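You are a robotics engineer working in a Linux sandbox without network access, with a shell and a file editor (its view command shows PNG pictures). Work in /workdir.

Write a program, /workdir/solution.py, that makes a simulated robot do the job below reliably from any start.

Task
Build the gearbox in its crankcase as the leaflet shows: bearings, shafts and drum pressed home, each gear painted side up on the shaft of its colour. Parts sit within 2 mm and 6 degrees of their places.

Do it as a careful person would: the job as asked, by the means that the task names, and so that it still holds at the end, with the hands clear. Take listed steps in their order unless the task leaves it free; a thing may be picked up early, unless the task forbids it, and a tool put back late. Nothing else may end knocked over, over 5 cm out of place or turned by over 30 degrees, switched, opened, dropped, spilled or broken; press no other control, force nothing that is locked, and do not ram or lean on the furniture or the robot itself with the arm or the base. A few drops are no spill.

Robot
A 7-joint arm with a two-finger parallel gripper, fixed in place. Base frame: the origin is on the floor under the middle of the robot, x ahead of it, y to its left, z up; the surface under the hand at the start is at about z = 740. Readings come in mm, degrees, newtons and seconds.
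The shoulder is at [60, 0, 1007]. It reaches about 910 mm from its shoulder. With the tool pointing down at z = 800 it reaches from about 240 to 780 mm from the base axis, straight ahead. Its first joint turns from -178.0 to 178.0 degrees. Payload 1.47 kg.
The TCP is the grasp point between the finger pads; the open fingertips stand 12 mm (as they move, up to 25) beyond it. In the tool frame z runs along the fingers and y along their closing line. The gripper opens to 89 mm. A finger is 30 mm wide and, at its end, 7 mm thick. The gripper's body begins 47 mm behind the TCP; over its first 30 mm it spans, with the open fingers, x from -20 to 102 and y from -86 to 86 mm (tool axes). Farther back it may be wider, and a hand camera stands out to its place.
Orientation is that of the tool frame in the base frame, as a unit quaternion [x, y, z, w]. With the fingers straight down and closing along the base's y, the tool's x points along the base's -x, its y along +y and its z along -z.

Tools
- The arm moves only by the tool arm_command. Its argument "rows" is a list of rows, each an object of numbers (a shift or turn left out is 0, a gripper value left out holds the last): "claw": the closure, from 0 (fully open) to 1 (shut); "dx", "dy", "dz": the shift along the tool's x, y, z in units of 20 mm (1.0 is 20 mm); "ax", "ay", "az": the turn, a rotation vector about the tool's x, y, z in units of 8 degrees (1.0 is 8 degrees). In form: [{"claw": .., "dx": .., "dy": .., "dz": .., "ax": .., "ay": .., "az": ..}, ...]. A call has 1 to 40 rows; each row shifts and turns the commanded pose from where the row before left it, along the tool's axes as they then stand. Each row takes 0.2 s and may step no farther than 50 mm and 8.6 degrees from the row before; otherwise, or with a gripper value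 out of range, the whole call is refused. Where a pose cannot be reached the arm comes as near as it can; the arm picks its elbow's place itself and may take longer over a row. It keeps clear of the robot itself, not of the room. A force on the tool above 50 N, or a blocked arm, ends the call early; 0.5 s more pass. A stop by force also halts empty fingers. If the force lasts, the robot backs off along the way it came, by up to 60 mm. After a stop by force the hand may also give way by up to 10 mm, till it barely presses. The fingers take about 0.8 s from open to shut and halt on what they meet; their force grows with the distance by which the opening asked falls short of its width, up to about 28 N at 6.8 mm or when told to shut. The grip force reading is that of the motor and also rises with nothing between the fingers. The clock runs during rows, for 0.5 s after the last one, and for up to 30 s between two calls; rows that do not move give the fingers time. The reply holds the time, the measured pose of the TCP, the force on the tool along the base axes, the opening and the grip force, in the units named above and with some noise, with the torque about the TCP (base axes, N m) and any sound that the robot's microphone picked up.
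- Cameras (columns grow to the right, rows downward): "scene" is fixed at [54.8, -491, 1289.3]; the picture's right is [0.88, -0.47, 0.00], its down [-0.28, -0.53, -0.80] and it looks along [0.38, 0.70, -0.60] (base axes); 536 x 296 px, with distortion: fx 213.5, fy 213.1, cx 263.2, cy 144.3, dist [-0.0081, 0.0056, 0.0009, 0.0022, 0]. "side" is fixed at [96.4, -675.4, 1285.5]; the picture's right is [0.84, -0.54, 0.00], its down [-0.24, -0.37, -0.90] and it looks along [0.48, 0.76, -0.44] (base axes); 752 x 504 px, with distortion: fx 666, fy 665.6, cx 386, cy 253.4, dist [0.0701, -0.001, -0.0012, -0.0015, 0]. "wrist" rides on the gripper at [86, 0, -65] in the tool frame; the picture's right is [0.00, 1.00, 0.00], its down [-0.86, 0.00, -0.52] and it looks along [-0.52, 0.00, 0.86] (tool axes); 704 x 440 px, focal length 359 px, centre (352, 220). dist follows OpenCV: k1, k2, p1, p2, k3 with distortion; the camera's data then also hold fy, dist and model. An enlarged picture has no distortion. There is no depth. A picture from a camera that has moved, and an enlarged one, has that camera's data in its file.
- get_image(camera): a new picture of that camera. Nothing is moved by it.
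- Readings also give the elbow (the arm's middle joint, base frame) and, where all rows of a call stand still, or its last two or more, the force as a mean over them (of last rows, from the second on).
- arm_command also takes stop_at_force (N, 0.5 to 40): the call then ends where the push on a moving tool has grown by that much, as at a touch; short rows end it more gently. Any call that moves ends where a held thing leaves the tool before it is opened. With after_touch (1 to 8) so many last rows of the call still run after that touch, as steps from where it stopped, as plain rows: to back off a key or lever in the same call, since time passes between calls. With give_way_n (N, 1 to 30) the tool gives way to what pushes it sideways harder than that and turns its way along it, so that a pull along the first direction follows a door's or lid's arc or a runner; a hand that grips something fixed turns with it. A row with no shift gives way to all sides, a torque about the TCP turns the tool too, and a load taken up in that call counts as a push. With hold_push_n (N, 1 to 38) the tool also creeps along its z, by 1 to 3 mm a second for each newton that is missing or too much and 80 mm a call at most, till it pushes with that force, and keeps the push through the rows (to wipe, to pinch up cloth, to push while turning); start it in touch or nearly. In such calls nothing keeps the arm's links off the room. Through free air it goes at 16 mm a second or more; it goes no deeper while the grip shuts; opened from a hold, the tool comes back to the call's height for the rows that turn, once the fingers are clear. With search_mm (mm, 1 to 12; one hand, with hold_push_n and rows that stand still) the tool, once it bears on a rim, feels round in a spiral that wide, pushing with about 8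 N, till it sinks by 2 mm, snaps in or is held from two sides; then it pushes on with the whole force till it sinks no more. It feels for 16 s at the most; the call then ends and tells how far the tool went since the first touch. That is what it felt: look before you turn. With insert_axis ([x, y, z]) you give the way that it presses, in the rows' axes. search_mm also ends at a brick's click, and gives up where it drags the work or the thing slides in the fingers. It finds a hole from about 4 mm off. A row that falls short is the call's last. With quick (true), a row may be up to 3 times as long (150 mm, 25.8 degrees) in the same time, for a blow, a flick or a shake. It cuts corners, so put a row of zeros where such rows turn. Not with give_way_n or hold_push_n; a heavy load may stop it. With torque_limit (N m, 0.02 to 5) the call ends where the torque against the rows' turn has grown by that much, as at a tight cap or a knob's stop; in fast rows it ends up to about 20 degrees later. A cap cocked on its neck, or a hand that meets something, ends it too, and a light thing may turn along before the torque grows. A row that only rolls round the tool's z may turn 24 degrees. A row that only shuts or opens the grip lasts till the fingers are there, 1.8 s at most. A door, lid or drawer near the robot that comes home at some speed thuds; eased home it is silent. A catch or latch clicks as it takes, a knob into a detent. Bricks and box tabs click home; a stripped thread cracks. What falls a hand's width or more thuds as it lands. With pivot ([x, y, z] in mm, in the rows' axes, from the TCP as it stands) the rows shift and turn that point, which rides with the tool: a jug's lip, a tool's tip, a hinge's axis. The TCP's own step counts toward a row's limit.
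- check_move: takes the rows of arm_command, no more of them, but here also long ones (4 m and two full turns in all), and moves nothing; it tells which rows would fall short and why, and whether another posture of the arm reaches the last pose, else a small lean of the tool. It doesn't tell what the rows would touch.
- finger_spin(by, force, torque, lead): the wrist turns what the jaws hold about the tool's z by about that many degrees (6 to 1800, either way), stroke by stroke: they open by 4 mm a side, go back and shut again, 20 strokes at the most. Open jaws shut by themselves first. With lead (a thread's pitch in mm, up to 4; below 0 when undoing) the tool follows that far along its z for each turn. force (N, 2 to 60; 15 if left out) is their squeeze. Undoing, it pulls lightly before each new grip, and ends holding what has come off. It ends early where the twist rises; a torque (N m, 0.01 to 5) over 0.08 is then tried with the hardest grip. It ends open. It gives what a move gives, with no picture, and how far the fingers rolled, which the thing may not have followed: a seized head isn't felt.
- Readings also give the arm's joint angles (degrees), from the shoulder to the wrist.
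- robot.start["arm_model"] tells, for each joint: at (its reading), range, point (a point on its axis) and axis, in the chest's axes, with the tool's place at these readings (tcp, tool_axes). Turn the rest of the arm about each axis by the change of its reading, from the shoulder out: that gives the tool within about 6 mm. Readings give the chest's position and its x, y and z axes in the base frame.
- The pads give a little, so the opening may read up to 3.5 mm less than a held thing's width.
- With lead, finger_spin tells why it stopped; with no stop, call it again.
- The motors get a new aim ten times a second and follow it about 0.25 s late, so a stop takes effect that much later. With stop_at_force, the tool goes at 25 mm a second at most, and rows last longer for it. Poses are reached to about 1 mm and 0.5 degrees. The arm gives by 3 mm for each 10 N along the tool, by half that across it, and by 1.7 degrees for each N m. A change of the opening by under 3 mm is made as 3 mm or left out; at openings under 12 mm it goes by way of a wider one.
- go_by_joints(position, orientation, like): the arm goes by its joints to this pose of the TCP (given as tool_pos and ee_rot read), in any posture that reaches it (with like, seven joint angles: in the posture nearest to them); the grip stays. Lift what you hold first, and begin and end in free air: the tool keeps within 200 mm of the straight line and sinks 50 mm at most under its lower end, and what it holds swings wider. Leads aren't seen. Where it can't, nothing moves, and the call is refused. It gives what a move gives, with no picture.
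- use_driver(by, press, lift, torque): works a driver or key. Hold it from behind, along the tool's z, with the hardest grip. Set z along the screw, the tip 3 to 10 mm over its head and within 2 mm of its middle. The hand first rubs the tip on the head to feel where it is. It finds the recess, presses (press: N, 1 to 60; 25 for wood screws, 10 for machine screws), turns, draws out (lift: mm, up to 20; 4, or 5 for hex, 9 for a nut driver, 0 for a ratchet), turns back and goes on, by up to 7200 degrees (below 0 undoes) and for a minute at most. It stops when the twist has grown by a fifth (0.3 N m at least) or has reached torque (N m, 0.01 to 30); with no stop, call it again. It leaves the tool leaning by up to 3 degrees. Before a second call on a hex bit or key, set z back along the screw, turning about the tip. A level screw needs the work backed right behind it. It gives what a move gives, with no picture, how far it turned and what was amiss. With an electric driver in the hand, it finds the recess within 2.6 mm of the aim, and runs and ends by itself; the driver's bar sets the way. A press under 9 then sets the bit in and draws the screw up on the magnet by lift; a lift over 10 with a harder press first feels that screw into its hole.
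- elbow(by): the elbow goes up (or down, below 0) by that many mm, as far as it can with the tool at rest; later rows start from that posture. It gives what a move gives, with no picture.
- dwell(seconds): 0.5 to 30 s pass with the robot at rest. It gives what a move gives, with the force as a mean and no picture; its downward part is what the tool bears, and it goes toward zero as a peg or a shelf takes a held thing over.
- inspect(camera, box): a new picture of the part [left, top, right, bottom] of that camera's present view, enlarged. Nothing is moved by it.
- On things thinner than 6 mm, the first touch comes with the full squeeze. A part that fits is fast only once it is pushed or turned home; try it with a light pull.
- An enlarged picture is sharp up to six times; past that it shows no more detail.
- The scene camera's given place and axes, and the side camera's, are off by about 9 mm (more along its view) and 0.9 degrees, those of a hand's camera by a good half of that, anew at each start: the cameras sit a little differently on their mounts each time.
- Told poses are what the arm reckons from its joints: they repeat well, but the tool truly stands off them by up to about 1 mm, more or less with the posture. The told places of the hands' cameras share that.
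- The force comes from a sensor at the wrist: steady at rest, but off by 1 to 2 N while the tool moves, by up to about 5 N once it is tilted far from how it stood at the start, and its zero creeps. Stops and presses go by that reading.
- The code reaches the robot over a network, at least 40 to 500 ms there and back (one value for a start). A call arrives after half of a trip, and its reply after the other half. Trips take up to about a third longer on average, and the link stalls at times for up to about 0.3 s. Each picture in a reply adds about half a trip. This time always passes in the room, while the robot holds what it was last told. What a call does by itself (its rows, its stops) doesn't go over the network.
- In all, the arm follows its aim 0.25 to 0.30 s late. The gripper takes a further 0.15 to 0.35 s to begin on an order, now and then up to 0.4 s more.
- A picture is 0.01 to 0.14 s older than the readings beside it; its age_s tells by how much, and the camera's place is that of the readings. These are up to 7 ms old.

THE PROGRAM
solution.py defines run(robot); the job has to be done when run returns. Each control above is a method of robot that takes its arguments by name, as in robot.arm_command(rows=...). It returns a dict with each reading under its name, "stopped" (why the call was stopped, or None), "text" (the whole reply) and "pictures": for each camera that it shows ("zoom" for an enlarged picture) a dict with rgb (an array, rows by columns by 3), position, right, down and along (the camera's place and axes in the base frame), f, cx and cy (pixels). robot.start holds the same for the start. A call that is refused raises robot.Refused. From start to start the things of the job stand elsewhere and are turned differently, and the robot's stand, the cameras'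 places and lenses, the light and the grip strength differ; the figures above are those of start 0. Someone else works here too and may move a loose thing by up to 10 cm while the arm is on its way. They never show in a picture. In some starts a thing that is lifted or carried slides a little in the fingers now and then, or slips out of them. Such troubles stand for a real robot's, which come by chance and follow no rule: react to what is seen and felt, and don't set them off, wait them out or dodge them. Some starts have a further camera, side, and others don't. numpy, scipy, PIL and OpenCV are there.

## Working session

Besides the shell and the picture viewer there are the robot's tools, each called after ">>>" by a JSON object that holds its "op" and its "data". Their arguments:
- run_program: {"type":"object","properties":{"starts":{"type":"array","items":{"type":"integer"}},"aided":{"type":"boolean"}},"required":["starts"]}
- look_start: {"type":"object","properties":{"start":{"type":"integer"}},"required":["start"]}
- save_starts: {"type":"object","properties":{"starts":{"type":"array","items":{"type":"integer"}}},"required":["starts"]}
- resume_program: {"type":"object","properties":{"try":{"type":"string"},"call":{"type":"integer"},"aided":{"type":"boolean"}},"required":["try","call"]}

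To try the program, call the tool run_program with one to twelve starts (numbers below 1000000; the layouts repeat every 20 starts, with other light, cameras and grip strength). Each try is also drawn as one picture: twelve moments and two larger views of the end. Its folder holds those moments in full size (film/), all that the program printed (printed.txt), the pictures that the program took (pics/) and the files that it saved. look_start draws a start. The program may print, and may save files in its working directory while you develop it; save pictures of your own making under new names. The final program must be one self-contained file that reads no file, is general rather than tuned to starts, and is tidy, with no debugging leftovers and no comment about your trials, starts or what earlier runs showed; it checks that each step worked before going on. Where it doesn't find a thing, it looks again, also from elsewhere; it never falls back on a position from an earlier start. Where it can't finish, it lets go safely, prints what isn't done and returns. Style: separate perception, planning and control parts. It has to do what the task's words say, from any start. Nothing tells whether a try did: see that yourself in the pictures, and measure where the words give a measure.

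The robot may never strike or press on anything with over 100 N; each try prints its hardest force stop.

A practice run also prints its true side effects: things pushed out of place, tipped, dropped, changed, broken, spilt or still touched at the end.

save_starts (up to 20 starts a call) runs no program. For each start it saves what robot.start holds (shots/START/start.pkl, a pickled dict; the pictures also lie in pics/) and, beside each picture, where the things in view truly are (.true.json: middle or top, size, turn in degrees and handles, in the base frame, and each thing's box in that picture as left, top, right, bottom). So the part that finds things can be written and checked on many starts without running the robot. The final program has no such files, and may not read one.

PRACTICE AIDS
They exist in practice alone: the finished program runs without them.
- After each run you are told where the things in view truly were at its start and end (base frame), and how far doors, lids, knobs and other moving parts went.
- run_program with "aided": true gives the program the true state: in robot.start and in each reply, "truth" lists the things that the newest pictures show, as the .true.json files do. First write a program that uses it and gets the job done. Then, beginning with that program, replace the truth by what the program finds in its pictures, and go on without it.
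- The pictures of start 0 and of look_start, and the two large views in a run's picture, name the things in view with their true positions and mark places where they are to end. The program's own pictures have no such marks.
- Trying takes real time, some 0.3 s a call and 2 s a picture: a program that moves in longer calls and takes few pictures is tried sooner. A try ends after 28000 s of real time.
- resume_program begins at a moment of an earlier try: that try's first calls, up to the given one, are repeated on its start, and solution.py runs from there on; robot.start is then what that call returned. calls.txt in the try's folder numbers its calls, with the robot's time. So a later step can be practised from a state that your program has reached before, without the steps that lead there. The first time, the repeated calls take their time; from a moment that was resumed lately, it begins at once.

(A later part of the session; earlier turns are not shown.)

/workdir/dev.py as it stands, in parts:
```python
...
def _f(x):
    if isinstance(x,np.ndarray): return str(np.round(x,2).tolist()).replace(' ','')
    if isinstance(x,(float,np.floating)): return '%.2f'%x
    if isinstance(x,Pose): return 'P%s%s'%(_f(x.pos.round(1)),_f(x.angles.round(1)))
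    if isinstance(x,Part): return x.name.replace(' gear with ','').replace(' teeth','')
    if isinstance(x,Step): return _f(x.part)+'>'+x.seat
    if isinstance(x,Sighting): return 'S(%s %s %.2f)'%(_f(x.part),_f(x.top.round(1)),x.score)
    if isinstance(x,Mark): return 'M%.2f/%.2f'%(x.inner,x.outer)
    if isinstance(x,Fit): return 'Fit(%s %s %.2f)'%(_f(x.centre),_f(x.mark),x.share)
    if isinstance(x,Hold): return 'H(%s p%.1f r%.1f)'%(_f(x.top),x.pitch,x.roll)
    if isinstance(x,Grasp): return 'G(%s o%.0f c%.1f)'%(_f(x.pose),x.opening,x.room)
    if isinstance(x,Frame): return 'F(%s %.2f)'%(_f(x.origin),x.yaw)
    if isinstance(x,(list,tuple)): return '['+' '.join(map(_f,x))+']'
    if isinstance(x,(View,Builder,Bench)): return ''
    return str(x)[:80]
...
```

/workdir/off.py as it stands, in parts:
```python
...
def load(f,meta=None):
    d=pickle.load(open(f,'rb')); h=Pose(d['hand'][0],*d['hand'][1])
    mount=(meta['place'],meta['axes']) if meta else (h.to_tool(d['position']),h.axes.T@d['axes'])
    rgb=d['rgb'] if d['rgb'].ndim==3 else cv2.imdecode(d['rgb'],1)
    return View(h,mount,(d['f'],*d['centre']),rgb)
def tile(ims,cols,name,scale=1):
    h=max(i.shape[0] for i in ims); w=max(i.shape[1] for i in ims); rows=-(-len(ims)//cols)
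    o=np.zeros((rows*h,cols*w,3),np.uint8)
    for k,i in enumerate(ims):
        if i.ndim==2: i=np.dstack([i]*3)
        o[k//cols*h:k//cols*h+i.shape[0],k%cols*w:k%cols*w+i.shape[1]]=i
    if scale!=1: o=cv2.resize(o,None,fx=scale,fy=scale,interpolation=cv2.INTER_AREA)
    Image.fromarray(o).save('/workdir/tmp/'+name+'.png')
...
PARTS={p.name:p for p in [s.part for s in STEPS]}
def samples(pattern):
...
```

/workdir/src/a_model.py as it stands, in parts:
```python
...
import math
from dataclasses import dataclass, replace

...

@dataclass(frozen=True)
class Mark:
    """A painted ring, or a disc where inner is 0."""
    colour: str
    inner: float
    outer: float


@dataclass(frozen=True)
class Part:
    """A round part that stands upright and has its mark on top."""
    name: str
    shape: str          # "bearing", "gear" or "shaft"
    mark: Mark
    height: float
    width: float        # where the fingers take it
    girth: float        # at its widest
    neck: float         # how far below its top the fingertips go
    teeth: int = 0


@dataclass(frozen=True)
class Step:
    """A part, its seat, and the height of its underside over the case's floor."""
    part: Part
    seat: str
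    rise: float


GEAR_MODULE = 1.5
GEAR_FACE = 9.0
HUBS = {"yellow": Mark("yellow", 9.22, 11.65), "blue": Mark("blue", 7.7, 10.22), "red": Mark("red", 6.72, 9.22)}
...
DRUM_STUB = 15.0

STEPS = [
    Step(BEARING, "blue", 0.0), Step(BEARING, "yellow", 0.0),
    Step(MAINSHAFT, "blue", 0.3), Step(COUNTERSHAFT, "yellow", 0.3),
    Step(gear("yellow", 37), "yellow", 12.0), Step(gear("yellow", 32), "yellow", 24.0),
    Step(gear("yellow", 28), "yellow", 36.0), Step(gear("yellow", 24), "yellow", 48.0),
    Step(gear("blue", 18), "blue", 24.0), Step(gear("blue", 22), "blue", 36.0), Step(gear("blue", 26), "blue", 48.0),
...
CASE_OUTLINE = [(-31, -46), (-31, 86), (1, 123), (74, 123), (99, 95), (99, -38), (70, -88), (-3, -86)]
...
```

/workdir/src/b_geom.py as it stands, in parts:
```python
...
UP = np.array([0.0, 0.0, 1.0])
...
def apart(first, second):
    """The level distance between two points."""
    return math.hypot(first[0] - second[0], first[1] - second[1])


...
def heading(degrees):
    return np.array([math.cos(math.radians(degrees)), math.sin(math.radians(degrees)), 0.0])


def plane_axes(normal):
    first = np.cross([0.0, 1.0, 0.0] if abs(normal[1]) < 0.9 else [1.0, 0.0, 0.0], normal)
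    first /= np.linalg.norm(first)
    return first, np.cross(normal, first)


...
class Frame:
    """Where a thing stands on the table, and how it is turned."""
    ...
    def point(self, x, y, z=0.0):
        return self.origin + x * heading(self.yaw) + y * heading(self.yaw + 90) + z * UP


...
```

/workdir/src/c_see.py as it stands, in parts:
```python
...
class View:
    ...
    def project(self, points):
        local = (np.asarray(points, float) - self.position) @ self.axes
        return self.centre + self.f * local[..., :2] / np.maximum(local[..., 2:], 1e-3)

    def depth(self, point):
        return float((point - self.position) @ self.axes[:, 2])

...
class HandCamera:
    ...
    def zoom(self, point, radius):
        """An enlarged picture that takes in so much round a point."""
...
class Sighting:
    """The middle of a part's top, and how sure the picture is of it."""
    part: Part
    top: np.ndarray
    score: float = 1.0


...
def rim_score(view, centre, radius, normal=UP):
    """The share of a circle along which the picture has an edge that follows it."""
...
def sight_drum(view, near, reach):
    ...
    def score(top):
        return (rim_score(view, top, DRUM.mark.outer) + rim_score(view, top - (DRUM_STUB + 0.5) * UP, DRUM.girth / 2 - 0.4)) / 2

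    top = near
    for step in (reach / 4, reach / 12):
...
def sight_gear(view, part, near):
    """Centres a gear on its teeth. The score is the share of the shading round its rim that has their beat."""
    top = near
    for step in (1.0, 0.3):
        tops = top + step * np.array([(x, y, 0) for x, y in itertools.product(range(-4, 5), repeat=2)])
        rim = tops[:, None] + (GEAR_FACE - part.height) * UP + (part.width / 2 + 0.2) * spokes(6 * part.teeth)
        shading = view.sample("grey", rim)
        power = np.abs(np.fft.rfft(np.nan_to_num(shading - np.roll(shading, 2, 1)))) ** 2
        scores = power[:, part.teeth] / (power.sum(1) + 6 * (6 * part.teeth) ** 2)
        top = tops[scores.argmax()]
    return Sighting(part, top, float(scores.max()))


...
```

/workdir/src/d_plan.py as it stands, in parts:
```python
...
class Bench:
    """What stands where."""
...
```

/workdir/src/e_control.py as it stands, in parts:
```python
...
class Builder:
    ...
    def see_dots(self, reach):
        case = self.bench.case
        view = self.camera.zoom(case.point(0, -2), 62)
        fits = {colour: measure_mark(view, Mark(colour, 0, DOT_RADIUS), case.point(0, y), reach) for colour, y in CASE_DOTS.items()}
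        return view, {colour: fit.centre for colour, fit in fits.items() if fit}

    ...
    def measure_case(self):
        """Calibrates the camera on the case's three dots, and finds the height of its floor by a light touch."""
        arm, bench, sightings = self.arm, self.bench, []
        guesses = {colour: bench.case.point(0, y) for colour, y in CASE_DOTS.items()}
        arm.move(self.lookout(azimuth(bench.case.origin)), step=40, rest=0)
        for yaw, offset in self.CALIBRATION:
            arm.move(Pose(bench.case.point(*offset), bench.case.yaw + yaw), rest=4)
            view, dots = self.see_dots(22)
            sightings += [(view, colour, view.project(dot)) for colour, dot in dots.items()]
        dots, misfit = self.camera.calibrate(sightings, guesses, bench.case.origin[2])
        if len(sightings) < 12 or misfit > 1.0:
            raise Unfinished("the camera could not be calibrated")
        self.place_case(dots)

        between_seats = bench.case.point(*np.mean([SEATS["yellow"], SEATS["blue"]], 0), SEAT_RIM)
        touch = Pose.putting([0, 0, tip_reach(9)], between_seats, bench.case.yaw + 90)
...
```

>>> {"op": "run_program", "data": {"starts": [21,22,23,24,25,26,27,28], "aided": true}}

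```text
start 21: the program ran to its end; ended at 363 s after 150 calls; force stops 0; side effects: none; picture: runs/014_start21/film.png
truly, at the start (base frame, mm): biggest yellow-ringed gear middle [690.0, 370.0, 746.0], turned -70.0 degrees; big yellow-ringed gear middle [538.0, 172.0, 746.0], turned -69.0 degrees; small yellow-ringed gear middle [681.0, 265.0, 746.0], turned -81.0 degrees; smallest yellow-ringed gear middle [571.0, 387.0, 746.0], turned -97.0 degrees; small blue-ringed gear middle [636.0, -168.0, 746.0], turned -77.0 degrees; medium blue-ringed gear middle [528.0, 327.0, 746.0], turned -110.0 degrees; big blue-ringed gear middle [656.0, -99.0, 746.0], turned -108.0 degrees; red-ringed gear middle [526.0, -192.0, 746.0], turned -105.0 degrees; gearbox bearing middle [526.0, -116.0, 745.0], turned -59.0 degrees; gearbox bearing middle [605.0, -233.0, 745.0], turned -97.0 degrees; mainshaft middle [740.0, -140.0, 793.0], turned -90.0 degrees; countershaft middle [740.0, -190.0, 787.0], turned -90.0 degrees; kick-start spindle middle [740.0, -240.0, 778.0], turned -90.0 degrees; shift drum middle [740.0, -295.0, 782.0], turned -90.0 degrees
truly, at the end (base frame, mm): biggest yellow-ringed gear middle [690.0, 370.0, 746.0], turned -70.0 degrees; big yellow-ringed gear middle [538.0, 172.0, 746.0], turned -69.0 degrees; small yellow-ringed gear middle [681.0, 265.0, 746.0], turned -81.0 degrees; smallest yellow-ringed gear middle [571.0, 387.0, 746.0], turned -97.0 degrees; small blue-ringed gear middle [636.0, -168.0, 746.0], turned -77.0 degrees; medium blue-ringed gear middle [528.0, 327.0, 746.0], turned -110.0 degrees; big blue-ringed gear middle [656.0, -99.0, 746.0], turned -108.0 degrees; red-ringed gear middle [526.0,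 -192.0, 746.0], turned -105.0 degrees; gearbox bearing middle [539.0, -97.0, 745.0], turned -58.0 degrees; gearbox bearing middle [604.0, -5.0, 790.0], turned 49.0 degrees; mainshaft middle [741.0, -25.0, 748.0], turned -6.0 degrees; countershaft middle [662.0, 7.0, 797.0], turned 154.0 degrees; kick-start spindle middle [770.0, -247.0, 756.0], turned -117.0 degrees; shift drum middle [654.0, -208.0, 757.0], turned -88.0 degrees; leaflet middle [911.0, 53.0, 873.0], turned -83.0 degrees

start 22: the program ran to its end; ended at 320 s after 153 calls; force stops 0; side effects: none; picture: runs/014_start22/film.png
truly, at the start (base frame, mm): biggest yellow-ringed gear middle [768.0, 351.0, 746.0], turned -85.0 degrees; big yellow-ringed gear middle [459.0, 119.0, 746.0], turned -63.0 degrees; small yellow-ringed gear middle [667.0, 211.0, 746.0], turned -90.0 degrees; smallest yellow-ringed gear middle [530.0, 287.0, 746.0], turned -100.0 degrees; small blue-ringed gear middle [582.0, -134.0, 746.0], turned -84.0 degrees; medium blue-ringed gear middle [666.0, 293.0, 746.0], turned -74.0 degrees; big blue-ringed gear middle [657.0, -102.0, 746.0], turned -93.0 degrees; red-ringed gear middle [546.0, -282.0, 746.0], turned -73.0 degrees; gearbox bearing middle [518.0, -147.0, 745.0], turned -111.0 degrees; gearbox bearing middle [478.0, -80.0, 745.0], turned -62.0 degrees; mainshaft middle [740.0, -140.0, 793.0], turned -90.0 degrees; countershaft middle [740.0, -190.0, 787.0], turned -90.0 degrees; kick-start spindle middle [740.0, -240.0, 778.0], turned -90.0 degrees; shift drum middle [740.0, -295.0, 782.0], turned -90.0 degrees
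truly, at the end (base frame, mm): biggest yellow-ringed gear middle [768.0, 351.0, 746.0], turned -85.0 degrees; big yellow-ringed gear middle [459.0, 119.0, 746.0], turned -63.0 degrees; smallest yellow-ringed gear middle [530.0, 287.0, 746.0], turned -100.0 degrees; small blue-ringed gear middle [582.0, -134.0, 746.0], turned -84.0 degrees; medium blue-ringed gear middle [666.0, 293.0, 746.0], turned -74.0 degrees; big blue-ringed gear middle [656.0, -103.0, 746.0], turned -93.0 degrees; red-ringed gear middle [546.0, -282.0, 746.0], turned -73.0 degrees; gearbox bearing middle [555.0, -93.0, 745.0], turned -102.0 degrees; gearbox bearing middle [549.0, -10.0, 745.0], turned -130.0 degrees; mainshaft middle [641.0, 41.0, 798.0], turned -102.0 degrees; countershaft middle [653.0, -71.0, 749.0], turned -83.0 degrees; kick-start spindle middle [620.0, -158.0, 748.0], turned 10.0 degrees; shift drum middle [785.0, -295.0, 763.0], turned -89.0 degrees; leaflet middle [872.0, -43.0, 873.0], turned -89.0 degrees

start 23: the program ran to its end; ended at 672 s after 334 calls; force stops 0; side effects: gbx m4 was dropped, not set down; gbx c2 was dropped, not set down; gbx c1 was dropped, not set down; picture: runs/014_start23/film.png
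truly, at the start (base frame, mm): biggest yellow-ringed gear middle [816.0, 198.0, 746.0], turned -86.0 degrees; big yellow-ringed gear middle [562.0, 241.0, 746.0], turned -124.0 degrees; small yellow-ringed gear middle [707.0, 258.0, 746.0], turned -70.0 degrees; smallest yellow-ringed gear middle [567.0, 424.0, 746.0], turned -100.0 degrees; small blue-ringed gear middle [645.0, -181.0, 746.0], turned -97.0 degrees; medium blue-ringed gear middle [496.0, 323.0, 746.0], turned -86.0 degrees; big blue-ringed gear middle [670.0, -129.0, 746.0], turned -88.0 degrees; red-ringed gear middle [667.0, -316.0, 746.0], turned -108.0 degrees; gearbox bearing middle [590.0, -121.0, 745.0], turned -65.0 degrees; gearbox bearing middle [527.0, -70.0, 745.0], turned -119.0 degrees; mainshaft middle [740.0, -140.0, 793.0], turned -90.0 degrees; countershaft middle [740.0, -190.0, 787.0], turned -90.0 degrees; kick-start spindle middle [740.0, -240.0, 778.0], turned -90.0 degrees; shift drum middle [740.0, -295.0, 782.0], turned -90.0 degrees
truly, at the end (base frame, mm): biggest yellow-ringed gear middle [771.0, 158.0, 746.0], turned -104.0 degrees; big yellow-ringed gear middle [650.0, 219.0, 746.0], turned -123.0 degrees; small yellow-ringed gear middle [666.0, 107.0, 794.0], turned -48.0 degrees; smallest yellow-ringed gear middle [607.0, 224.0, 746.0], turned -104.0 degrees; small blue-ringed gear middle [698.0, -148.0, 746.0], turned 155.0 degrees; medium blue-ringed gear middle [585.0, 181.0, 746.0], turned -128.0 degrees; big blue-ringed gear middle [667.0, -143.0, 746.0], turned -137.0 degrees; red-ringed gear middle [667.0, -316.0, 746.0], turned -108.0 degrees; gearbox bearing middle [635.0, 75.0, 790.0], turned -66.0 degrees; gearbox bearing middle [635.0, 37.0,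 790.0], turned -112.0 degrees; mainshaft middle [635.0, 75.0, 834.0], turned -90.0 degrees; countershaft middle [635.0, 37.0, 828.0], turned -138.0 degrees; kick-start spindle middle [622.0, -115.0, 748.0], turned 68.0 degrees; shift drum middle [681.0, -104.0, 757.0], turned -92.0 degrees; leaflet middle [984.0, 1.0, 873.0], turned -83.0 degrees

start 24: the program ran to its end; ended at 316 s after 147 calls; force stops 0; side effects: none; picture: runs/014_start24/film.png
truly, at the start (base frame, mm): biggest yellow-ringed gear middle [702.0, 347.0, 746.0], turned -76.0 degrees; big yellow-ringed gear middle [498.0, 120.0, 746.0], turned -108.0 degrees; small yellow-ringed gear middle [618.0, 223.0, 746.0], turned -105.0 degrees; smallest yellow-ringed gear middle [567.0, 437.0, 746.0], turned -91.0 degrees; small blue-ringed gear middle [626.0, -158.0, 746.0], turned -81.0 degrees; medium blue-ringed gear middle [540.0, 197.0, 746.0], turned -81.0 degrees; big blue-ringed gear middle [532.0, -69.0, 746.0], turned -113.0 degrees; red-ringed gear middle [661.0, -318.0, 746.0], turned -109.0 degrees; gearbox bearing middle [682.0, -106.0, 745.0], turned -118.0 degrees; gearbox bearing middle [584.0, -211.0, 745.0], turned -87.0 degrees; mainshaft middle [740.0, -140.0, 793.0], turned -90.0 degrees; countershaft middle [740.0, -190.0, 787.0], turned -90.0 degrees; kick-start spindle middle [740.0, -240.0, 778.0], turned -90.0 degrees; shift drum middle [740.0, -295.0, 782.0], turned -90.0 degrees
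truly, at the end (base frame, mm): biggest yellow-ringed gear middle [702.0, 347.0, 746.0], turned -76.0 degrees; big yellow-ringed gear middle [498.0, 120.0, 746.0], turned -108.0 degrees; small yellow-ringed gear middle [618.0, 223.0, 746.0], turned -105.0 degrees; smallest yellow-ringed gear middle [567.0, 437.0, 746.0], turned -91.0 degrees; small blue-ringed gear middle [626.0, -158.0, 746.0], turned -81.0 degrees; medium blue-ringed gear middle [540.0, 197.0, 746.0], turned -81.0 degrees; big blue-ringed gear middle [532.0, -69.0, 746.0], turned -113.0 degrees; red-ringed gear middle [661.0, -318.0, 746.0], turned -109.0 degrees; gearbox bearing middle [697.0, -75.0, 745.0], turned -137.0 degrees; gearbox bearing middle [612.0, -76.0, 745.0], turned -85.0 degrees; mainshaft middle [780.0, -113.0, 748.0], turned 24.0 degrees; countershaft middle [722.0, -66.0, 749.0], turned -5.0 degrees; kick-start spindle middle [601.0, -405.0, 748.0], turned -39.0 degrees; shift drum middle [670.0, 3.0, 823.0], turned -123.0 degrees; leaflet middle [897.0, 99.0, 873.0], turned -95.0 degrees

start 25: the program ran to its end; ended at 350 s after 165 calls; force stops 0; side effects: none; picture: runs/014_start25/film.png
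truly, at the start (base frame, mm): biggest yellow-ringed gear middle [682.0, 309.0, 746.0], turned -108.0 degrees; big yellow-ringed gear middle [513.0, 129.0, 746.0], turned -99.0 degrees; small yellow-ringed gear middle [740.0, 205.0, 746.0], turned -78.0 degrees; smallest yellow-ringed gear middle [659.0, 389.0, 746.0], turned -121.0 degrees; small blue-ringed gear middle [787.0, -91.0, 746.0], turned -54.0 degrees; medium blue-ringed gear middle [520.0, 299.0, 746.0], turned -115.0 degrees; big blue-ringed gear middle [672.0, -108.0, 746.0], turned -102.0 degrees; red-ringed gear middle [558.0, -268.0, 746.0], turned -99.0 degrees; gearbox bearing middle [463.0, -49.0, 745.0], turned -90.0 degrees; gearbox bearing middle [515.0, -93.0, 745.0], turned -77.0 degrees; mainshaft middle [740.0, -140.0, 793.0], turned -90.0 degrees; countershaft middle [740.0, -190.0, 787.0], turned -90.0 degrees; kick-start spindle middle [740.0, -240.0, 778.0], turned -90.0 degrees; shift drum middle [740.0, -295.0, 782.0], turned -90.0 degrees
truly, at the end (base frame, mm): biggest yellow-ringed gear middle [682.0, 309.0, 746.0], turned -108.0 degrees; big yellow-ringed gear middle [513.0, 129.0, 746.0], turned -99.0 degrees; small yellow-ringed gear middle [740.0, 205.0, 746.0], turned -78.0 degrees; smallest yellow-ringed gear middle [659.0, 389.0, 746.0], turned -121.0 degrees; small blue-ringed gear middle [787.0, -91.0, 746.0], turned -54.0 degrees; medium blue-ringed gear middle [520.0, 299.0, 746.0], turned -115.0 degrees; big blue-ringed gear middle [671.0, -108.0, 746.0], turned -102.0 degrees; red-ringed gear middle [558.0, -268.0, 746.0], turned -99.0 degrees; gearbox bearing middle [535.0, 21.0, 745.0], turned -96.0 degrees; gearbox bearing middle [594.0, 14.0, 796.0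], turned -76.0 degrees; mainshaft middle [845.0, 10.0, 748.0], turned -163.0 degrees; countershaft middle [624.0, -81.0, 749.0], turned 131.0 degrees; kick-start spindle middle [735.0, -102.0, 751.0], turned -83.0 degrees; shift drum middle [717.0, -13.0, 757.0], turned 139.0 degrees; leaflet middle [968.0, 40.0, 873.0], turned -97.0 degrees

start 26: the program ran to its end; ended at 413 s after 172 calls; force stops 0; side effects: none; picture: runs/014_start26/film.png
truly, at the start (base frame, mm): biggest yellow-ringed gear middle [679.0, 343.0, 746.0], turned -74.0 degrees; big yellow-ringed gear middle [547.0, 187.0, 746.0], turned -115.0 degrees; small yellow-ringed gear middle [675.0, 259.0, 746.0], turned -122.0 degrees; smallest yellow-ringed gear middle [557.0, 422.0, 746.0], turned -104.0 degrees; small blue-ringed gear middle [606.0, -209.0, 746.0], turned -95.0 degrees; medium blue-ringed gear middle [536.0, 336.0, 746.0], turned -74.0 degrees; big blue-ringed gear middle [659.0, -149.0, 746.0], turned -78.0 degrees; red-ringed gear middle [499.0, -286.0, 746.0], turned -64.0 degrees; gearbox bearing middle [584.0, -121.0, 745.0], turned -130.0 degrees; gearbox bearing middle [496.0, -120.0, 745.0], turned -56.0 degrees; mainshaft middle [740.0, -140.0, 793.0], turned -90.0 degrees; countershaft middle [740.0, -190.0, 787.0], turned -90.0 degrees; kick-start spindle middle [740.0, -240.0, 778.0], turned -90.0 degrees; shift drum middle [740.0, -295.0, 782.0], turned -90.0 degrees
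truly, at the end (base frame, mm): biggest yellow-ringed gear middle [679.0, 343.0, 746.0], turned -74.0 degrees; big yellow-ringed gear middle [547.0, 187.0, 746.0], turned -115.0 degrees; small yellow-ringed gear middle [675.0, 259.0, 746.0], turned -122.0 degrees; smallest yellow-ringed gear middle [557.0, 422.0, 746.0], turned -104.0 degrees; small blue-ringed gear middle [606.0, -209.0, 746.0], turned -95.0 degrees; medium blue-ringed gear middle [536.0, 336.0, 746.0], turned -74.0 degrees; big blue-ringed gear middle [658.0, -149.0, 746.0], turned -78.0 degrees; red-ringed gear middle [499.0, -286.0, 746.0], turned -64.0 degrees; gearbox bearing middle [610.0, 9.0, 790.0], turned -134.0 degrees; gearbox bearing middle [504.0, -30.0, 745.0], turned -57.0 degrees; mainshaft middle [800.0, -51.0, 748.0], turned -121.0 degrees; countershaft middle [664.0, 10.0, 797.0], turned 179.0 degrees; kick-start spindle middle [618.0, -76.0, 748.0], turned 157.0 degrees; shift drum middle [745.0, -55.0, 757.0], turned -16.0 degrees; leaflet middle [905.0, 154.0, 873.0], turned -109.0 degrees

start 27: the program ran to its end; ended at 49 s after 26 calls; force stops 0; side effects: none; picture: runs/014_start27/film.png
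truly, at the start (base frame, mm): biggest yellow-ringed gear middle [672.0, 332.0, 746.0], turned -94.0 degrees; big yellow-ringed gear middle [499.0, 117.0, 746.0], turned -52.0 degrees; small yellow-ringed gear middle [620.0, 250.0, 746.0], turned -86.0 degrees; smallest yellow-ringed gear middle [472.0, 407.0, 746.0], turned -87.0 degrees; small blue-ringed gear middle [560.0, -116.0, 746.0], turned -110.0 degrees; medium blue-ringed gear middle [601.0, 349.0, 746.0], turned -63.0 degrees; big blue-ringed gear middle [666.0, -104.0, 746.0], turned -111.0 degrees; red-ringed gear middle [533.0, -202.0, 746.0], turned -59.0 degrees; gearbox bearing middle [521.0, -51.0, 745.0], turned -119.0 degrees; gearbox bearing middle [607.0, -170.0, 745.0], turned -82.0 degrees; mainshaft middle [740.0, -140.0, 793.0], turned -90.0 degrees; countershaft middle [740.0, -190.0, 787.0], turned -90.0 degrees; kick-start spindle middle [740.0, -240.0, 778.0], turned -90.0 degrees; shift drum middle [740.0, -295.0, 782.0], turned -90.0 degrees
truly, at the end (base frame, mm): biggest yellow-ringed gear middle [672.0, 332.0, 746.0], turned -94.0 degrees; big yellow-ringed gear middle [499.0, 117.0, 746.0], turned -52.0 degrees; small yellow-ringed gear middle [620.0, 250.0, 746.0], turned -86.0 degrees; smallest yellow-ringed gear middle [472.0, 407.0, 746.0], turned -87.0 degrees; small blue-ringed gear middle [560.0, -116.0, 746.0], turned -110.0 degrees; medium blue-ringed gear middle [601.0, 349.0, 746.0], turned -63.0 degrees; big blue-ringed gear middle [666.0, -104.0, 746.0], turned -111.0 degrees; red-ringed gear middle [533.0, -202.0, 746.0], turned -59.0 degrees; gearbox bearing middle [521.0, -51.0, 745.0], turned -119.0 degrees; gearbox bearing middle [607.0, -170.0, 745.0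], turned -82.0 degrees; mainshaft middle [740.0, -140.0, 793.0], turned -90.0 degrees; countershaft middle [740.0, -190.0, 787.0], turned -90.0 degrees; kick-start spindle middle [740.0, -240.0, 778.0], turned -90.0 degrees; shift drum middle [740.0, -295.0, 782.0], turned -90.0 degrees; leaflet middle [885.0, 157.0, 873.0], turned -79.0 degrees
: r=g(*a,**k)
           ~^^^^^^^^
  File "solution.py", line 994, in measure_case
    raise Unfinished("the camera could not be calibrated")
<run_path>.Unfinished: the camera could not be calibrated

start 28: the program ran to its end; ended at 305 s after 148 calls; force stops 0; side effects: none; picture: runs/014_start28/film.png
truly, at the start (base frame, mm): biggest yellow-ringed gear middle [688.0, 346.0, 746.0], turned -113.0 degrees; big yellow-ringed gear middle [502.0, 163.0, 746.0], turned -88.0 degrees; small yellow-ringed gear middle [625.0, 235.0, 746.0], turned -122.0 degrees; smallest yellow-ringed gear middle [600.0, 415.0, 746.0], turned -82.0 degrees; small blue-ringed gear middle [666.0, -210.0, 746.0], turned -66.0 degrees; medium blue-ringed gear middle [548.0, 229.0, 746.0], turned -61.0 degrees; big blue-ringed gear middle [677.0, -145.0, 746.0], turned -108.0 degrees; red-ringed gear middle [593.0, -268.0, 746.0], turned -96.0 degrees; gearbox bearing middle [614.0, -132.0, 745.0], turned -87.0 degrees; gearbox bearing middle [501.0, -120.0, 745.0], turned -118.0 degrees; mainshaft middle [740.0, -140.0, 793.0], turned -90.0 degrees; countershaft middle [740.0, -190.0, 787.0], turned -90.0 degrees; kick-start spindle middle [740.0, -240.0, 778.0], turned -90.0 degrees; shift drum middle [740.0, -295.0, 782.0], turned -90.0 degrees
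truly, at the end (base frame, mm): biggest yellow-ringed gear middle [688.0, 346.0, 746.0], turned -113.0 degrees; big yellow-ringed gear middle [502.0, 163.0, 746.0], turned -88.0 degrees; small yellow-ringed gear middle [625.0, 235.0, 746.0], turned -122.0 degrees; smallest yellow-ringed gear middle [600.0, 415.0, 746.0], turned -82.0 degrees; small blue-ringed gear middle [666.0, -210.0, 746.0], turned -66.0 degrees; medium blue-ringed gear middle [548.0, 229.0, 746.0], turned -61.0 degrees; big blue-ringed gear middle [677.0, -145.0, 746.0], turned -108.0 degrees; red-ringed gear middle [593.0, -268.0, 746.0], turned -96.0 degrees; gearbox bearing middle [633.0, 34.0, 795.0], turned -73.0 degrees; gearbox bearing middle [510.0, -78.0, 745.0], turned -124.0 degrees; mainshaft middle [787.0, 79.0, 748.0], turned 59.0 degrees; countershaft middle [794.0, 30.0, 749.0], turned 64.0 degrees; kick-start spindle middle [694.0, -91.0, 748.0], turned -147.0 degrees; shift drum middle [544.0, -71.0, 757.0], turned -19.0 degrees; leaflet middle [942.0, 196.0, 873.0], turned -88.0 degrees
```

```bash
cd /workdir && python3 - <<'P'
exec(open('off.py').read())
S=samples('runs/014_*'); ims=[]
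for m in S:
    t=m['t']; print(m['id'][4:],m['part'].name[:19].replace(' gear with',''),t and (*[int(x) for x in t['centre']],t['tilt'],int(apart(t['centre'],m['here']))),len(m['files']))
P
```

```text
21_1 bearing (604, -5, 790, 180, 32) 4
21_2 bearing (539, -97, 745, 0, 55) 4
21_3 mainshaft (741, -25, 748, 93, 66) 4
21_4 countershaft (662, 7, 797, 92, 16) 4
21_5 kick-start spindle (770, -247, 756, 109, 99) 4
21_6 shift drum (654, -208, 757, 90, 74) 4
22_1 bearing (555, -93, 745, 0, 50) 4
22_2 bearing (549, -10, 745, 180, 68) 4
22_3 mainshaft (641, 41, 798, 92, 24) 4
22_4 countershaft (700, -105, 783, 0, 28) 4
22_5 kick-start spindle (620, -158, 748, 94, 83) 4
22_6 shift drum (785, -295, 763, 108, 53) 4
23_1 yellow 37 (771, 158, 746, 0, 18) 4
23_2 yellow 32 (570, 219, 746, 0, 27) 4
23_3 yellow 28 (666, 107, 794, 167, 20) 4
23_4 yellow 24 (607, 224, 746, 0, 4) 4
23_5 blue 18 t (697, -146, 748, 169, 152) 4
23_6 blue 22 t (585, 181, 746, 180, 35) 4
23_7 blue 26 t (666, -143, 746, 0, 108) 4
23_8 kick-start spindle (677, -101, 774, 0, 53) 4
23_9 shift drum (681, -104, 757, 90, 55) 4
24_1 bearing (699, -77, 745, 0, 61) 4
24_2 bearing (612, -76, 745, 0, 56) 4
24_3 mainshaft (780, -113, 748, 93, 71) 4
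24_4 countershaft (703, -105, 783, 0, 15) 4
24_5 kick-start spindle (601, -405, 748, 94, 315) 4
24_6 shift drum (670, 3, 823, 0, 69) 4
25_1 bearing (594, 14, 796, 26, 47) 4
25_2 bearing (535, 21, 745, 0, 43) 4
25_3 mainshaft (845, 10, 748, 93, 171) 4
25_4 countershaft (624, -81, 749, 92, 65) 4
25_5 kick-start spindle (734, -101, 751, 88, 56) 4
25_6 shift drum (717, -13, 757, 90, 47) 4
26_1 bearing (610, 9, 790, 0, 69) 4
26_2 bearing (504, -30, 745, 0, 58) 4
26_3 mainshaft (799, -53, 748, 93, 113) 4
26_4 countershaft (664, 10, 797, 93, 16) 4
26_5 kick-start spindle (618, -76, 748, 94, 64) 4
26_6 shift drum (745, -55, 757, 90, 67) 4
28_1 bearing (633, 34, 795, 20, 40) 4
28_2 bearing (529, -85, 745, 0, 54) 4
28_3 mainshaft (768, -40, 748, 93, 99) 4
28_4 countershaft (794, 30, 749, 92, 142) 4
28_5 kick-start spindle (695, -106, 748, 94, 41) 4
28_6 shift drum (544, -71, 757, 90, 140) 4
```

```bash
cd /workdir; grep -v "^    view\|ins$\|get$" runs/014_start27/log.txt | cut -c1-130 | sed -n 8,42p; python3 - <<'P'
exec(open('off.py').read())
tile([load(f).rgb for f in sorted(glob.glob('runs/014_start27/v*measure_case.pkl'))],3,'a',0.45)
P
```

```text
  #12 21 arm  n8 P[391.9,425.0,1019.2][141.9,-15.0,0.1] F [-0.2,0.1,0.1] w 88.90  mean force: [-0.33, 0.38, 0.18]
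> measure_case 
  #14 24 arm  n12 P[597.5,52.9,1020.0][95.8,-15.0,0.0] F [0.2,0.2,0.4] w 88.90 
  #15 28 arm  n18 P[578.8,54.4,909.4][180.6,0.1,-0.0] F [-0.1,-0.1,0.0] w 88.90  mean force: [-0.09, 0.0, -0.02]
< measure_mark Fit([593.97,-7.73,785.0] M0.00/5.15 1.00)
< measure_mark Fit([594.28,37.53,785.0] M0.00/5.14 1.00)
< measure_mark Fit([594.55,77.15,785.0] M0.00/5.14 1.00)
  #17 33 arm  n17 P[659.1,54.7,900.5][270.6,0.1,0.1] F [-0.2,0.0,-0.2] w 88.90  mean force: [-0.15, 0.01, -0.06]
< measure_mark None
< measure_mark None
< measure_mark Fit([597.15,66.79,785.0] M0.00/5.16 1.00)
  #19 36 arm  n10 P[539.0,33.1,975.0][270.6,0.1,0.1] F [-0.1,-0.1,0.1] w 88.90  mean force: [-0.31, -0.13, 0.16]
< measure_mark None
< measure_mark None
< measure_mark Fit([603.78,67.64,785.0] M0.00/5.11 1.00)
  #21 42 arm  n28 P[528.7,63.3,914.9][90.8,0.2,-0.0] F [0.0,-0.1,0.0] w 88.90  mean force: [-0.05, -0.09, 0.0]
< measure_mark None
< measure_mark Fit([607.46,44.42,785.0] M0.00/5.16 1.00)
< measure_mark Fit([607.76,84.12,785.0] M0.00/5.12 1.00)
  #23 46 arm  n11 P[668.7,64.0,985.5][90.8,0.2,-0.0] F [-0.3,-0.1,0.1] w 88.90  mean force: [-0.12, -0.12, 0.16]
< measure_mark None
< measure_mark Fit([600.53,44.44,785.0] M0.00/5.07 1.00)
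< measure_mark Fit([600.61,83.56,785.0] M0.00/5.06 1.00)
  #25 48 arm  n9 P[638.4,63.8,890.6][90.8,0.2,-0.0] F [0.0,0.0,-0.1] w 88.90  mean force: [0.05, 0.04, -0.22]
< measure_mark None
< measure_mark Fit([601.36,44.86,785.0] M0.00/5.19 1.00)
< measure_mark Fit([601.5,84.94,785.0] M0.00/5.16 1.00)
< measure_case RAISED Unfinished('the camera could not be calibrated')
< survey RAISED Unfinished('the camera could not be calibrated')
Traceback (most recent call last):
  File "solution.py", line 1298, in run
    try: drops(b,rec)
         ~~~~~^^^^^^^
  File "solution.py", line 1301, in drops
    b.survey(); arm,bench=b.arm,b.bench
```

View /workdir/tmp/a.png

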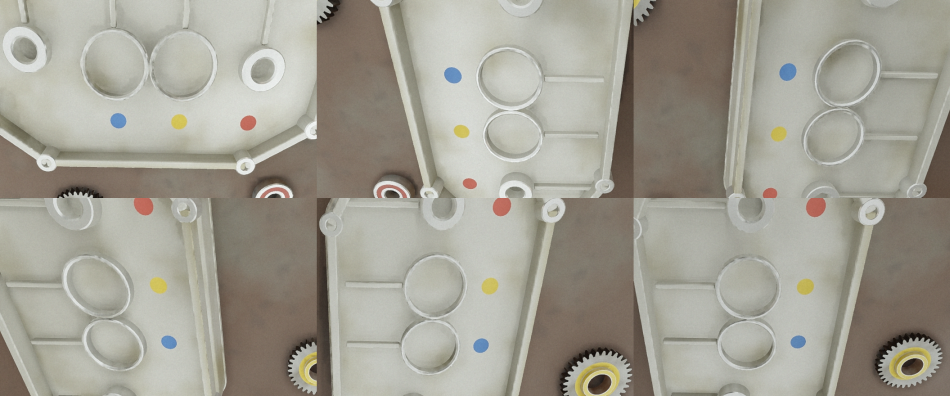

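```bash
cd /workdir && python3 - <<'P'
p='src/e_control.py'; s=open(p).read()
s=s.replace("self.camera.zoom(case.point(0, -2), 62)","self.camera.zoom(case.point(0, -2), 58 + reach)").replace("self.see_dots(22)","self.see_dots(38)")
open(p,'w').write(s)
exec(open('off.py').read())
S={m['id'][4:]:m for m in samples('runs/014_*')}; ims=[]
for k in '21_1 21_3 21_4 21_5 21_6 22_3 22_5 22_6 23_3 23_5 25_1 25_4 25_5 26_3 26_6'.split():
    m=S[k]; c=np.array(m['t']['centre'],float)
    vs=[load(f) for f in m['files']]; v=min(vs,key=lambda v:apart(v.position,c)); p=v.project(c); r=int(58*v.f/v.depth(c))
    im=cv2.copyMakeBorder(v.rgb,200,200,200,200,0); x,y=(p+200).astype(int)
    ims.append(cv2.resize(im[y-r:y+r,x-r:x+r],(240,240)))
tile(ims,5,'a')
P
```

```text
(no output)
```

View /workdir/tmp/a.png

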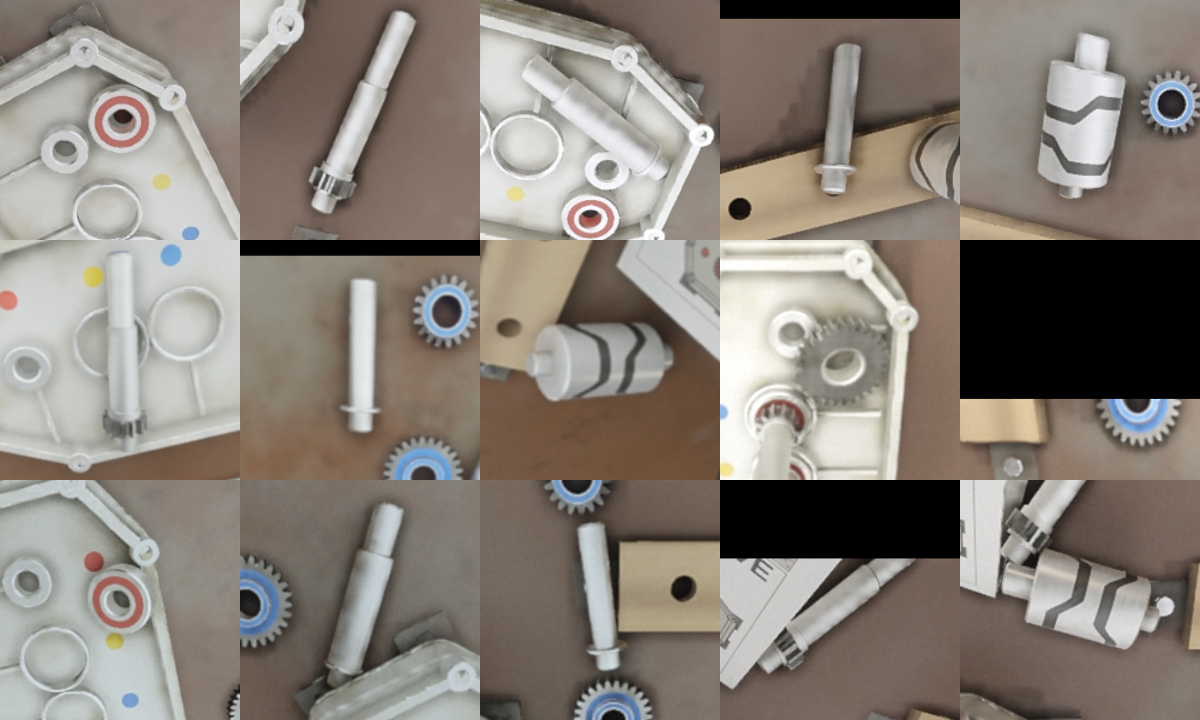

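```bash
cd /workdir && python3 - <<'P'
p='src/a_model.py'; s=open(p).read()
a=s.index('@dataclass(frozen=True)\nclass Part'); b=s.index('@dataclass(frozen=True)\nclass Step')
s=s[:a]+'''@dataclass(frozen=True)
class Part:
    """A round part that has its mark on top."""
    name: str
    shape: str          # "bearing", "gear" or "shaft"
    mark: Mark
    sections: tuple     # (length, diameter) of each, from the top down
    neck: float         # how far below its top the fingertips go
    teeth: int = 0

    @property
    def height(self):
        return sum(length for length, _ in self.sections)

    @property
    def girth(self):
        return max(diameter for _, diameter in self.sections)

    @property
    def width(self):
        """Where the fingers take it while it stands upright."""
        return self.sections[0][1] if self.shape == "shaft" else self.girth

    @property
    def spans(self):
        """Each section's upper and lower end, as depths below the top, and its radius."""
        ends = np.cumsum([length for length, _ in self.sections])
        return [(end - length, end, diameter / 2) for end, (length, diameter) in zip(ends, self.sections)]


'''+s[b:]
a=s.index('GEAR_FACE = 9.0'); b=s.index('STEPS = [')
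s=s[:a]+'''GEAR_HUB = 3.0
GEAR_FACE = 9.0
RINGS = {"yellow": Mark("yellow", 9.22, 11.65), "blue": Mark("blue", 7.7, 10.22), "red": Mark("red", 6.72, 9.22)}


def gear(colour, teeth):
    sections = (GEAR_HUB, 2 * RINGS[colour].outer), (GEAR_FACE, GEAR_MODULE * teeth)
    return Part(f"{colour} gear with {teeth} teeth", "gear", RINGS[colour], sections, 10.0, teeth)


BEARING = Part("bearing", "bearing", Mark("red", 9.01, 12.87), ((10, 32),), 6.0)
MAINSHAFT = Part("mainshaft", "shaft", Mark("blue", 0, 4.68), ((34, 12), (44.3, 14), (9, 19), (10, 12)), 28.0)
COUNTERSHAFT = Part("countershaft", "shaft", Mark("yellow", 0, 5.35), ((22, 13), (51.5, 17), (2, 20), (10, 12)), 20.0)
SPINDLE = Part("kick-start spindle", "shaft", Mark("red", 0, 4.8), ((55.7, 12), (2, 20), (10, 12)), 25.0)
DRUM = Part("shift drum", "shaft", Mark("grey", 0, 6.0), ((15, 14), (50.5, 34), (10, 12)), 13.0)

'''+s[b:]
open(p,'w').write(s)
p='src/c_see.py'; s=open(p).read()
s=s.replace("        return (rim_score(view, top, DRUM.mark.outer) + rim_score(view, top - (DRUM_STUB + 0.5) * UP, DRUM.girth / 2 - 0.4)) / 2\n\n    top = near","        return (rim_score(view, top, DRUM.mark.outer) + rim_score(view, top - (shoulder + 0.5) * UP, radius - 0.4)) / 2\n\n    top, (shoulder, _, radius) = near, DRUM.spans[1]")
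s=s.replace("(GEAR_FACE - part.height) * UP + (part.width","-GEAR_HUB * UP + (part.width").replace("tops[:, None] + -GEAR_HUB","tops[:, None] - GEAR_HUB")
s=s.replace('''    """The middle of a part's top, and how sure the picture is of it."""
    part: Part
    top: np.ndarray
    score: float = 1.0
''','''    """The middle of a part's top, how sure the pictures are of it, and the way that the top faces."""
    part: Part
    top: np.ndarray
    score: float = 1.0
    axis: np.ndarray = field(default_factory=UP.copy)

    @property
    def centre(self):
        return self.top - self.part.height / 2 * self.axis
''')
open(p,'w').write(s)
p='src/a_model.py'; s=open(p).read()
s=s.replace("import dataclass, replace","import dataclass, field, replace"); open(p,'w').write(s)
p='src/b_geom.py'; s=open(p).read()
s=s.replace('''def plane_axes(''','''def unit(vectors):
    return vectors / np.maximum(np.linalg.norm(vectors, axis=-1, keepdims=True), 1e-9)


def plane_axes(''').replace('''    first = np.cross([0.0, 1.0, 0.0] if abs(normal[1]) < 0.9 else [1.0, 0.0, 0.0], normal)
    first /= np.linalg.norm(first)
''','''    first = unit(np.cross([0.0, 1.0, 0.0] if abs(normal[1]) < 0.9 else [1.0, 0.0, 0.0], normal))
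''')
open(p,'w').write(s)
P
cat > src/c_stray.py <<'P'
class EdgeMap:
    """A view's edges, sorted by their direction and spread to several widths."""
    DIRECTIONS = 12
    SPREADS = (4, 2, 0)

    def __init__(self, view):
        self.view = view
        picture = cv2.GaussianBlur(view.rgb.astype(np.float32), (0, 0), 0.8)
        down, right = np.gradient(picture, axis=(0, 1))
        maps = []
        for angle in np.arange(self.DIRECTIONS) * math.pi / self.DIRECTIONS:
            across = np.abs(down * math.cos(angle) - right * math.sin(angle))
            along = np.abs(down * math.sin(angle) + right * math.cos(angle))
            strength = np.maximum((across - 2 * along).max(2) - 0.7, 0)
            edges = strength / (strength + 3)
            maps.append([cv2.GaussianBlur(cv2.dilate(edges, np.ones((2 * spread + 1,) * 2)), (0, 0), 0.5 + 0.5 * spread)
                         for spread in self.SPREADS])
        self.maps = np.pad(np.uint8(255 * np.array(maps)), ((0, 0), (0, 0), (1, 1), (1, 1))).swapaxes(0, 1).copy()

    def support(self, lines, centres, axes, level):
        """How well the picture bears out a part's lines, for many of its poses at once."""
        view, maps = self.view, self.maps[level]
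        centres, axes = np.float32((centres - view.position) @ view.axes), np.float32(axes @ view.axes)
        side = unit(np.cross(axes, -centres))
        frames = np.stack([np.cross(side, axes), side, axes], 2)
        points, ways = (np.float32(frames.reshape(-1, 3) @ local.T).reshape(len(centres), 3, -1) for local in lines)
        points += centres[:, :, None]
        flat = points[:, :2] / np.maximum(points[:, 2:], 1.0)
        ways = ways[:, :2] - flat * ways[:, 2:]
        direction = np.int32(np.arctan2(ways[:, 1], ways[:, 0]) * (self.DIRECTIONS / math.pi) + (self.DIRECTIONS + 0.5)) % self.DIRECTIONS
        column, row = (np.int32(np.clip(flat[:, k] * view.f + (view.centre[k] + 1), 0, maps.shape[2 - k] - 1)) for k in (0, 1))
        return maps[direction, row, column].mean(1) / 255


def lines_of(part, flipped):
    """Points on the lines that a part shows, and the lines' directions there.

    They are given about the part's centre, with z along its axis and x towards the camera.
    A flat part has z out of the face that is turned up.
    """
    def ring(depth, radius, angles, way):
        out = np.array([heading(angle) for angle in angles])
        ways = {"round": np.cross(UP, out), "out": out, "along": 0 * out + UP}[way]
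        return list(zip((part.height / 2 - depth) * UP + radius * out, ways))

    mark, around, lines = part.mark, np.arange(0, 360, 30), []
    if part.shape == "shaft":
        for upper, lower, radius in part.spans:
            for depth in np.linspace(upper + 1, lower - 1, int((lower - upper) / 7 + 1.5))[:int(lower - upper > 3) * 99]:
                lines += ring(depth, radius, (-88, 88), "along")
        for depth in [0] + [lower for _, lower, _ in part.spans]:
            radius = max(radius for upper, lower, radius in part.spans if upper <= depth + 0.1 and depth <= lower + 0.1)
            lines += ring(depth, radius, (-40, 0, 40), "round")
    elif part.shape == "bearing":
        for turned, radius in enumerate((mark.inner, mark.outer, part.girth / 2 - 0.3)):
            lines += ring(0, radius, around + 10 * turned, "round")
    else:
        lines += ring(0 if flipped else GEAR_HUB, part.girth / 2, np.arange(0, 360, 17), "out")
        for turned, radius in enumerate((mark.inner - 0.5, mark.inner + 0.8) if flipped else (mark.inner, mark.outer)):
            lines += ring(0, radius, around + 15 * turned, "round")
    return np.float32(lines).swapaxes(0, 1)


def resting_poses(part, places, chance):
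    """Centres and axes in which a part might have come to rest over these places: on them, or leaning on something."""
    count = len(places)
    leaning = (chance.random(count) < 0.5)[:, None]
    axes, rise = np.tile(UP, (count, 1)), np.full(count, part.height / 2)
    if part.shape == "shaft":
        lying = chance.random(count) < 0.9
        axes[lying], rise[lying] = unit(chance.normal(size=(count, 3)) * [1, 1, 0])[lying], part.girth / 2 - 1
    centres = places + rise[:, None] * UP + leaning * chance.uniform(0, 22, (count, 1)) * UP
    return centres, unit(axes + leaning * chance.normal(0, 0.25, (count, 3)))


def find_stray(views, part, places, allowed, votes=3):
    """The pose of a part that lies anyhow over one of the places, in which most views bear out its lines.

    Many chance poses are scored on widely spread edges; the best of each neighbourhood then
    climb on ever sharper ones. allowed tells which centres are possible at all.
    """
    edges, chance, found = [EdgeMap(view) for view in views], np.random.default_rng(0), []
    for flipped in (False, True) if part.shape == "gear" else (False,):
        lines = lines_of(part, flipped)

        def score(centres, axes, level):
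            shares = np.concatenate([[edge.support(lines, centres[k:k + 4000], axes[k:k + 4000], level) for edge in edges]
                                     for k in range(0, len(centres), 4000)], 1)
            return np.sort(shares, 0)[-votes:].mean(0) * allowed(centres) * ((part.shape == "shaft") | (axes[:, 2] > 0.4))

        centres, axes = resting_poses(part, places, chance)
        order = np.argsort(-score(centres, axes, 0))
        cells = np.floor(np.c_[centres[order, :2] / 9, 1.2 * axes[order, :2]])
        best = order[np.sort(np.unique(cells, axis=0, return_index=True)[1])]
        centres, axes = centres[best], axes[best]
        for level, keep, stride in [(0, 500, 3.0)] * 4 + [(1, 200, 1.6)] * 5 + [(2, 60, 1.0)] * 6 + [(2, 20, 0.5)] * 8:
            centres, axes = np.repeat(centres[:keep, None], 40, 1), np.repeat(axes[:keep, None], 40, 1)
            steps = chance.normal(size=(3, *centres.shape)) * stride * np.linspace(0, 1.3, 40)[:, None]
            centres = centres + steps[0] + (part.shape == "shaft") * 3 * steps[1, :, :, :1] * axes
            axes = unit(axes + steps[2] * 2 / max(part.height, 0.8 * part.girth))
            axes[:, 1::5] *= -1
            scores = score(centres.reshape(-1, 3), axes.reshape(-1, 3), level).reshape(-1, 40)
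            order = np.argsort(-scores.max(1))
            centres, axes = (poses[order, scores.argmax(1)[order]] for poses in (centres, axes))
        axis = -axes[0] if flipped else axes[0]
        found.append(Sighting(part, centres[0] + part.height / 2 * axis, float(scores.max()), axis))
    return max(found, key=lambda seen: seen.score)


P
cat > t3.py <<'P'
exec(open('off.py').read())
from multiprocessing import Pool
def bench_from(m):
    b=Bench(Frame(*m['case'])); b.rack=Frame(*m['rack']); b.loose=[Sighting(PARTS[n],t) for n,t in m['loose']]; b.fitted={STEPS[k]:Sighting(STEPS[k].part,t) for k,t in m['fitted']}
    return b
def one(m):
    cv2.setNumThreads(1)
    b=bench_from(m); vs=[load(f) for f in m['files']]; t=m['t']; t0=time.time()
    known=[np.array(x['centre']) for x in m['truth'] if x is not t and x['centre']!=t['centre']]
    rng=np.random.default_rng(1); N=200000
    P=m['here']+np.c_[rng.uniform(-130,130,(N,2)),np.zeros(N)]
    from matplotlib.path import Path
    ins=Path([b.case.point(*c)[:2] for c in CASE_OUTLINE]).contains_points(P[:,:2]); P[:,2]=np.where(ins,b.case.origin[2],b.table)
    K=np.array(known)
    def allowed(c): return (c[:,2]>b.table+3)&(np.min(np.hypot(c[:,None,0]-K[:,0],c[:,None,1]-K[:,1])+np.maximum(np.abs(c[:,None,2]-K[:,2])-8,0),1)>12)
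    s=find_stray(vs,m['part'],P,allowed); dt=time.time()-t0
    c=np.array(t['centre']); K=np.r_[K,[c]]
    P2=P[np.hypot(*(P-c)[:,:2].T)>m['part'].height*0.7+20]; al=allowed
    s2=find_stray(vs,m['part'],P2,lambda x:al(x)&(np.hypot(*(x-c)[:,:2].T)>m['part'].height*0.7+20))
    return m['id'][4:],m['part'].name[:19].replace(' gear with',''),'%.2f/%.2f'%(s.score,s2.score),np.round(s.centre-c).astype(int).tolist(),'tilt %.0f/%d'%(math.degrees(math.acos(s.axis[2])),t['tilt']),int(apart(c,m['here'])),'%.0fs'%dt,s.top,s.axis
S=[m for m in samples('runs/01[34]_*') if m['t'] and m['files'] and (len(sys.argv)<2 or m['id'][4:] in sys.argv[1:])]
with Pool(os.cpu_count()) as p: R=p.map(one,S,1)
for r in R: print(*r[:-2])
pickle.dump({r[0]:r[-2:] for r in R},open('tmp/strays.pkl','wb'))
P
nproc; python3 -c "import matplotlib" ; OMP_NUM_THREADS=1 timeout 570 python3 t3.py
```

```text
2Traceback (most recent call last):
  File "<string>", line 1, in <module>
    import matplotlib
ModuleNotFoundError: No module named 'matplotlib'
multiprocessing.pool.RemoteTraceback: 
"""
Traceback (most recent call last):
  File "/workdir/t3.py", line 12, in one
    from matplotlib.path import Path
ModuleNotFoundError: No module named 'matplotlib'
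"""

The above exception was the direct cause of the following exception:

Traceback (most recent call last):
  File "/workdir/t3.py", line 22, in <module>
    with Pool(os.cpu_count()) as p: R=p.map(one,S,1)
                                      ~~~~~^^^^^^^^^
ModuleNotFoundError: No module named 'matplotlib'
```

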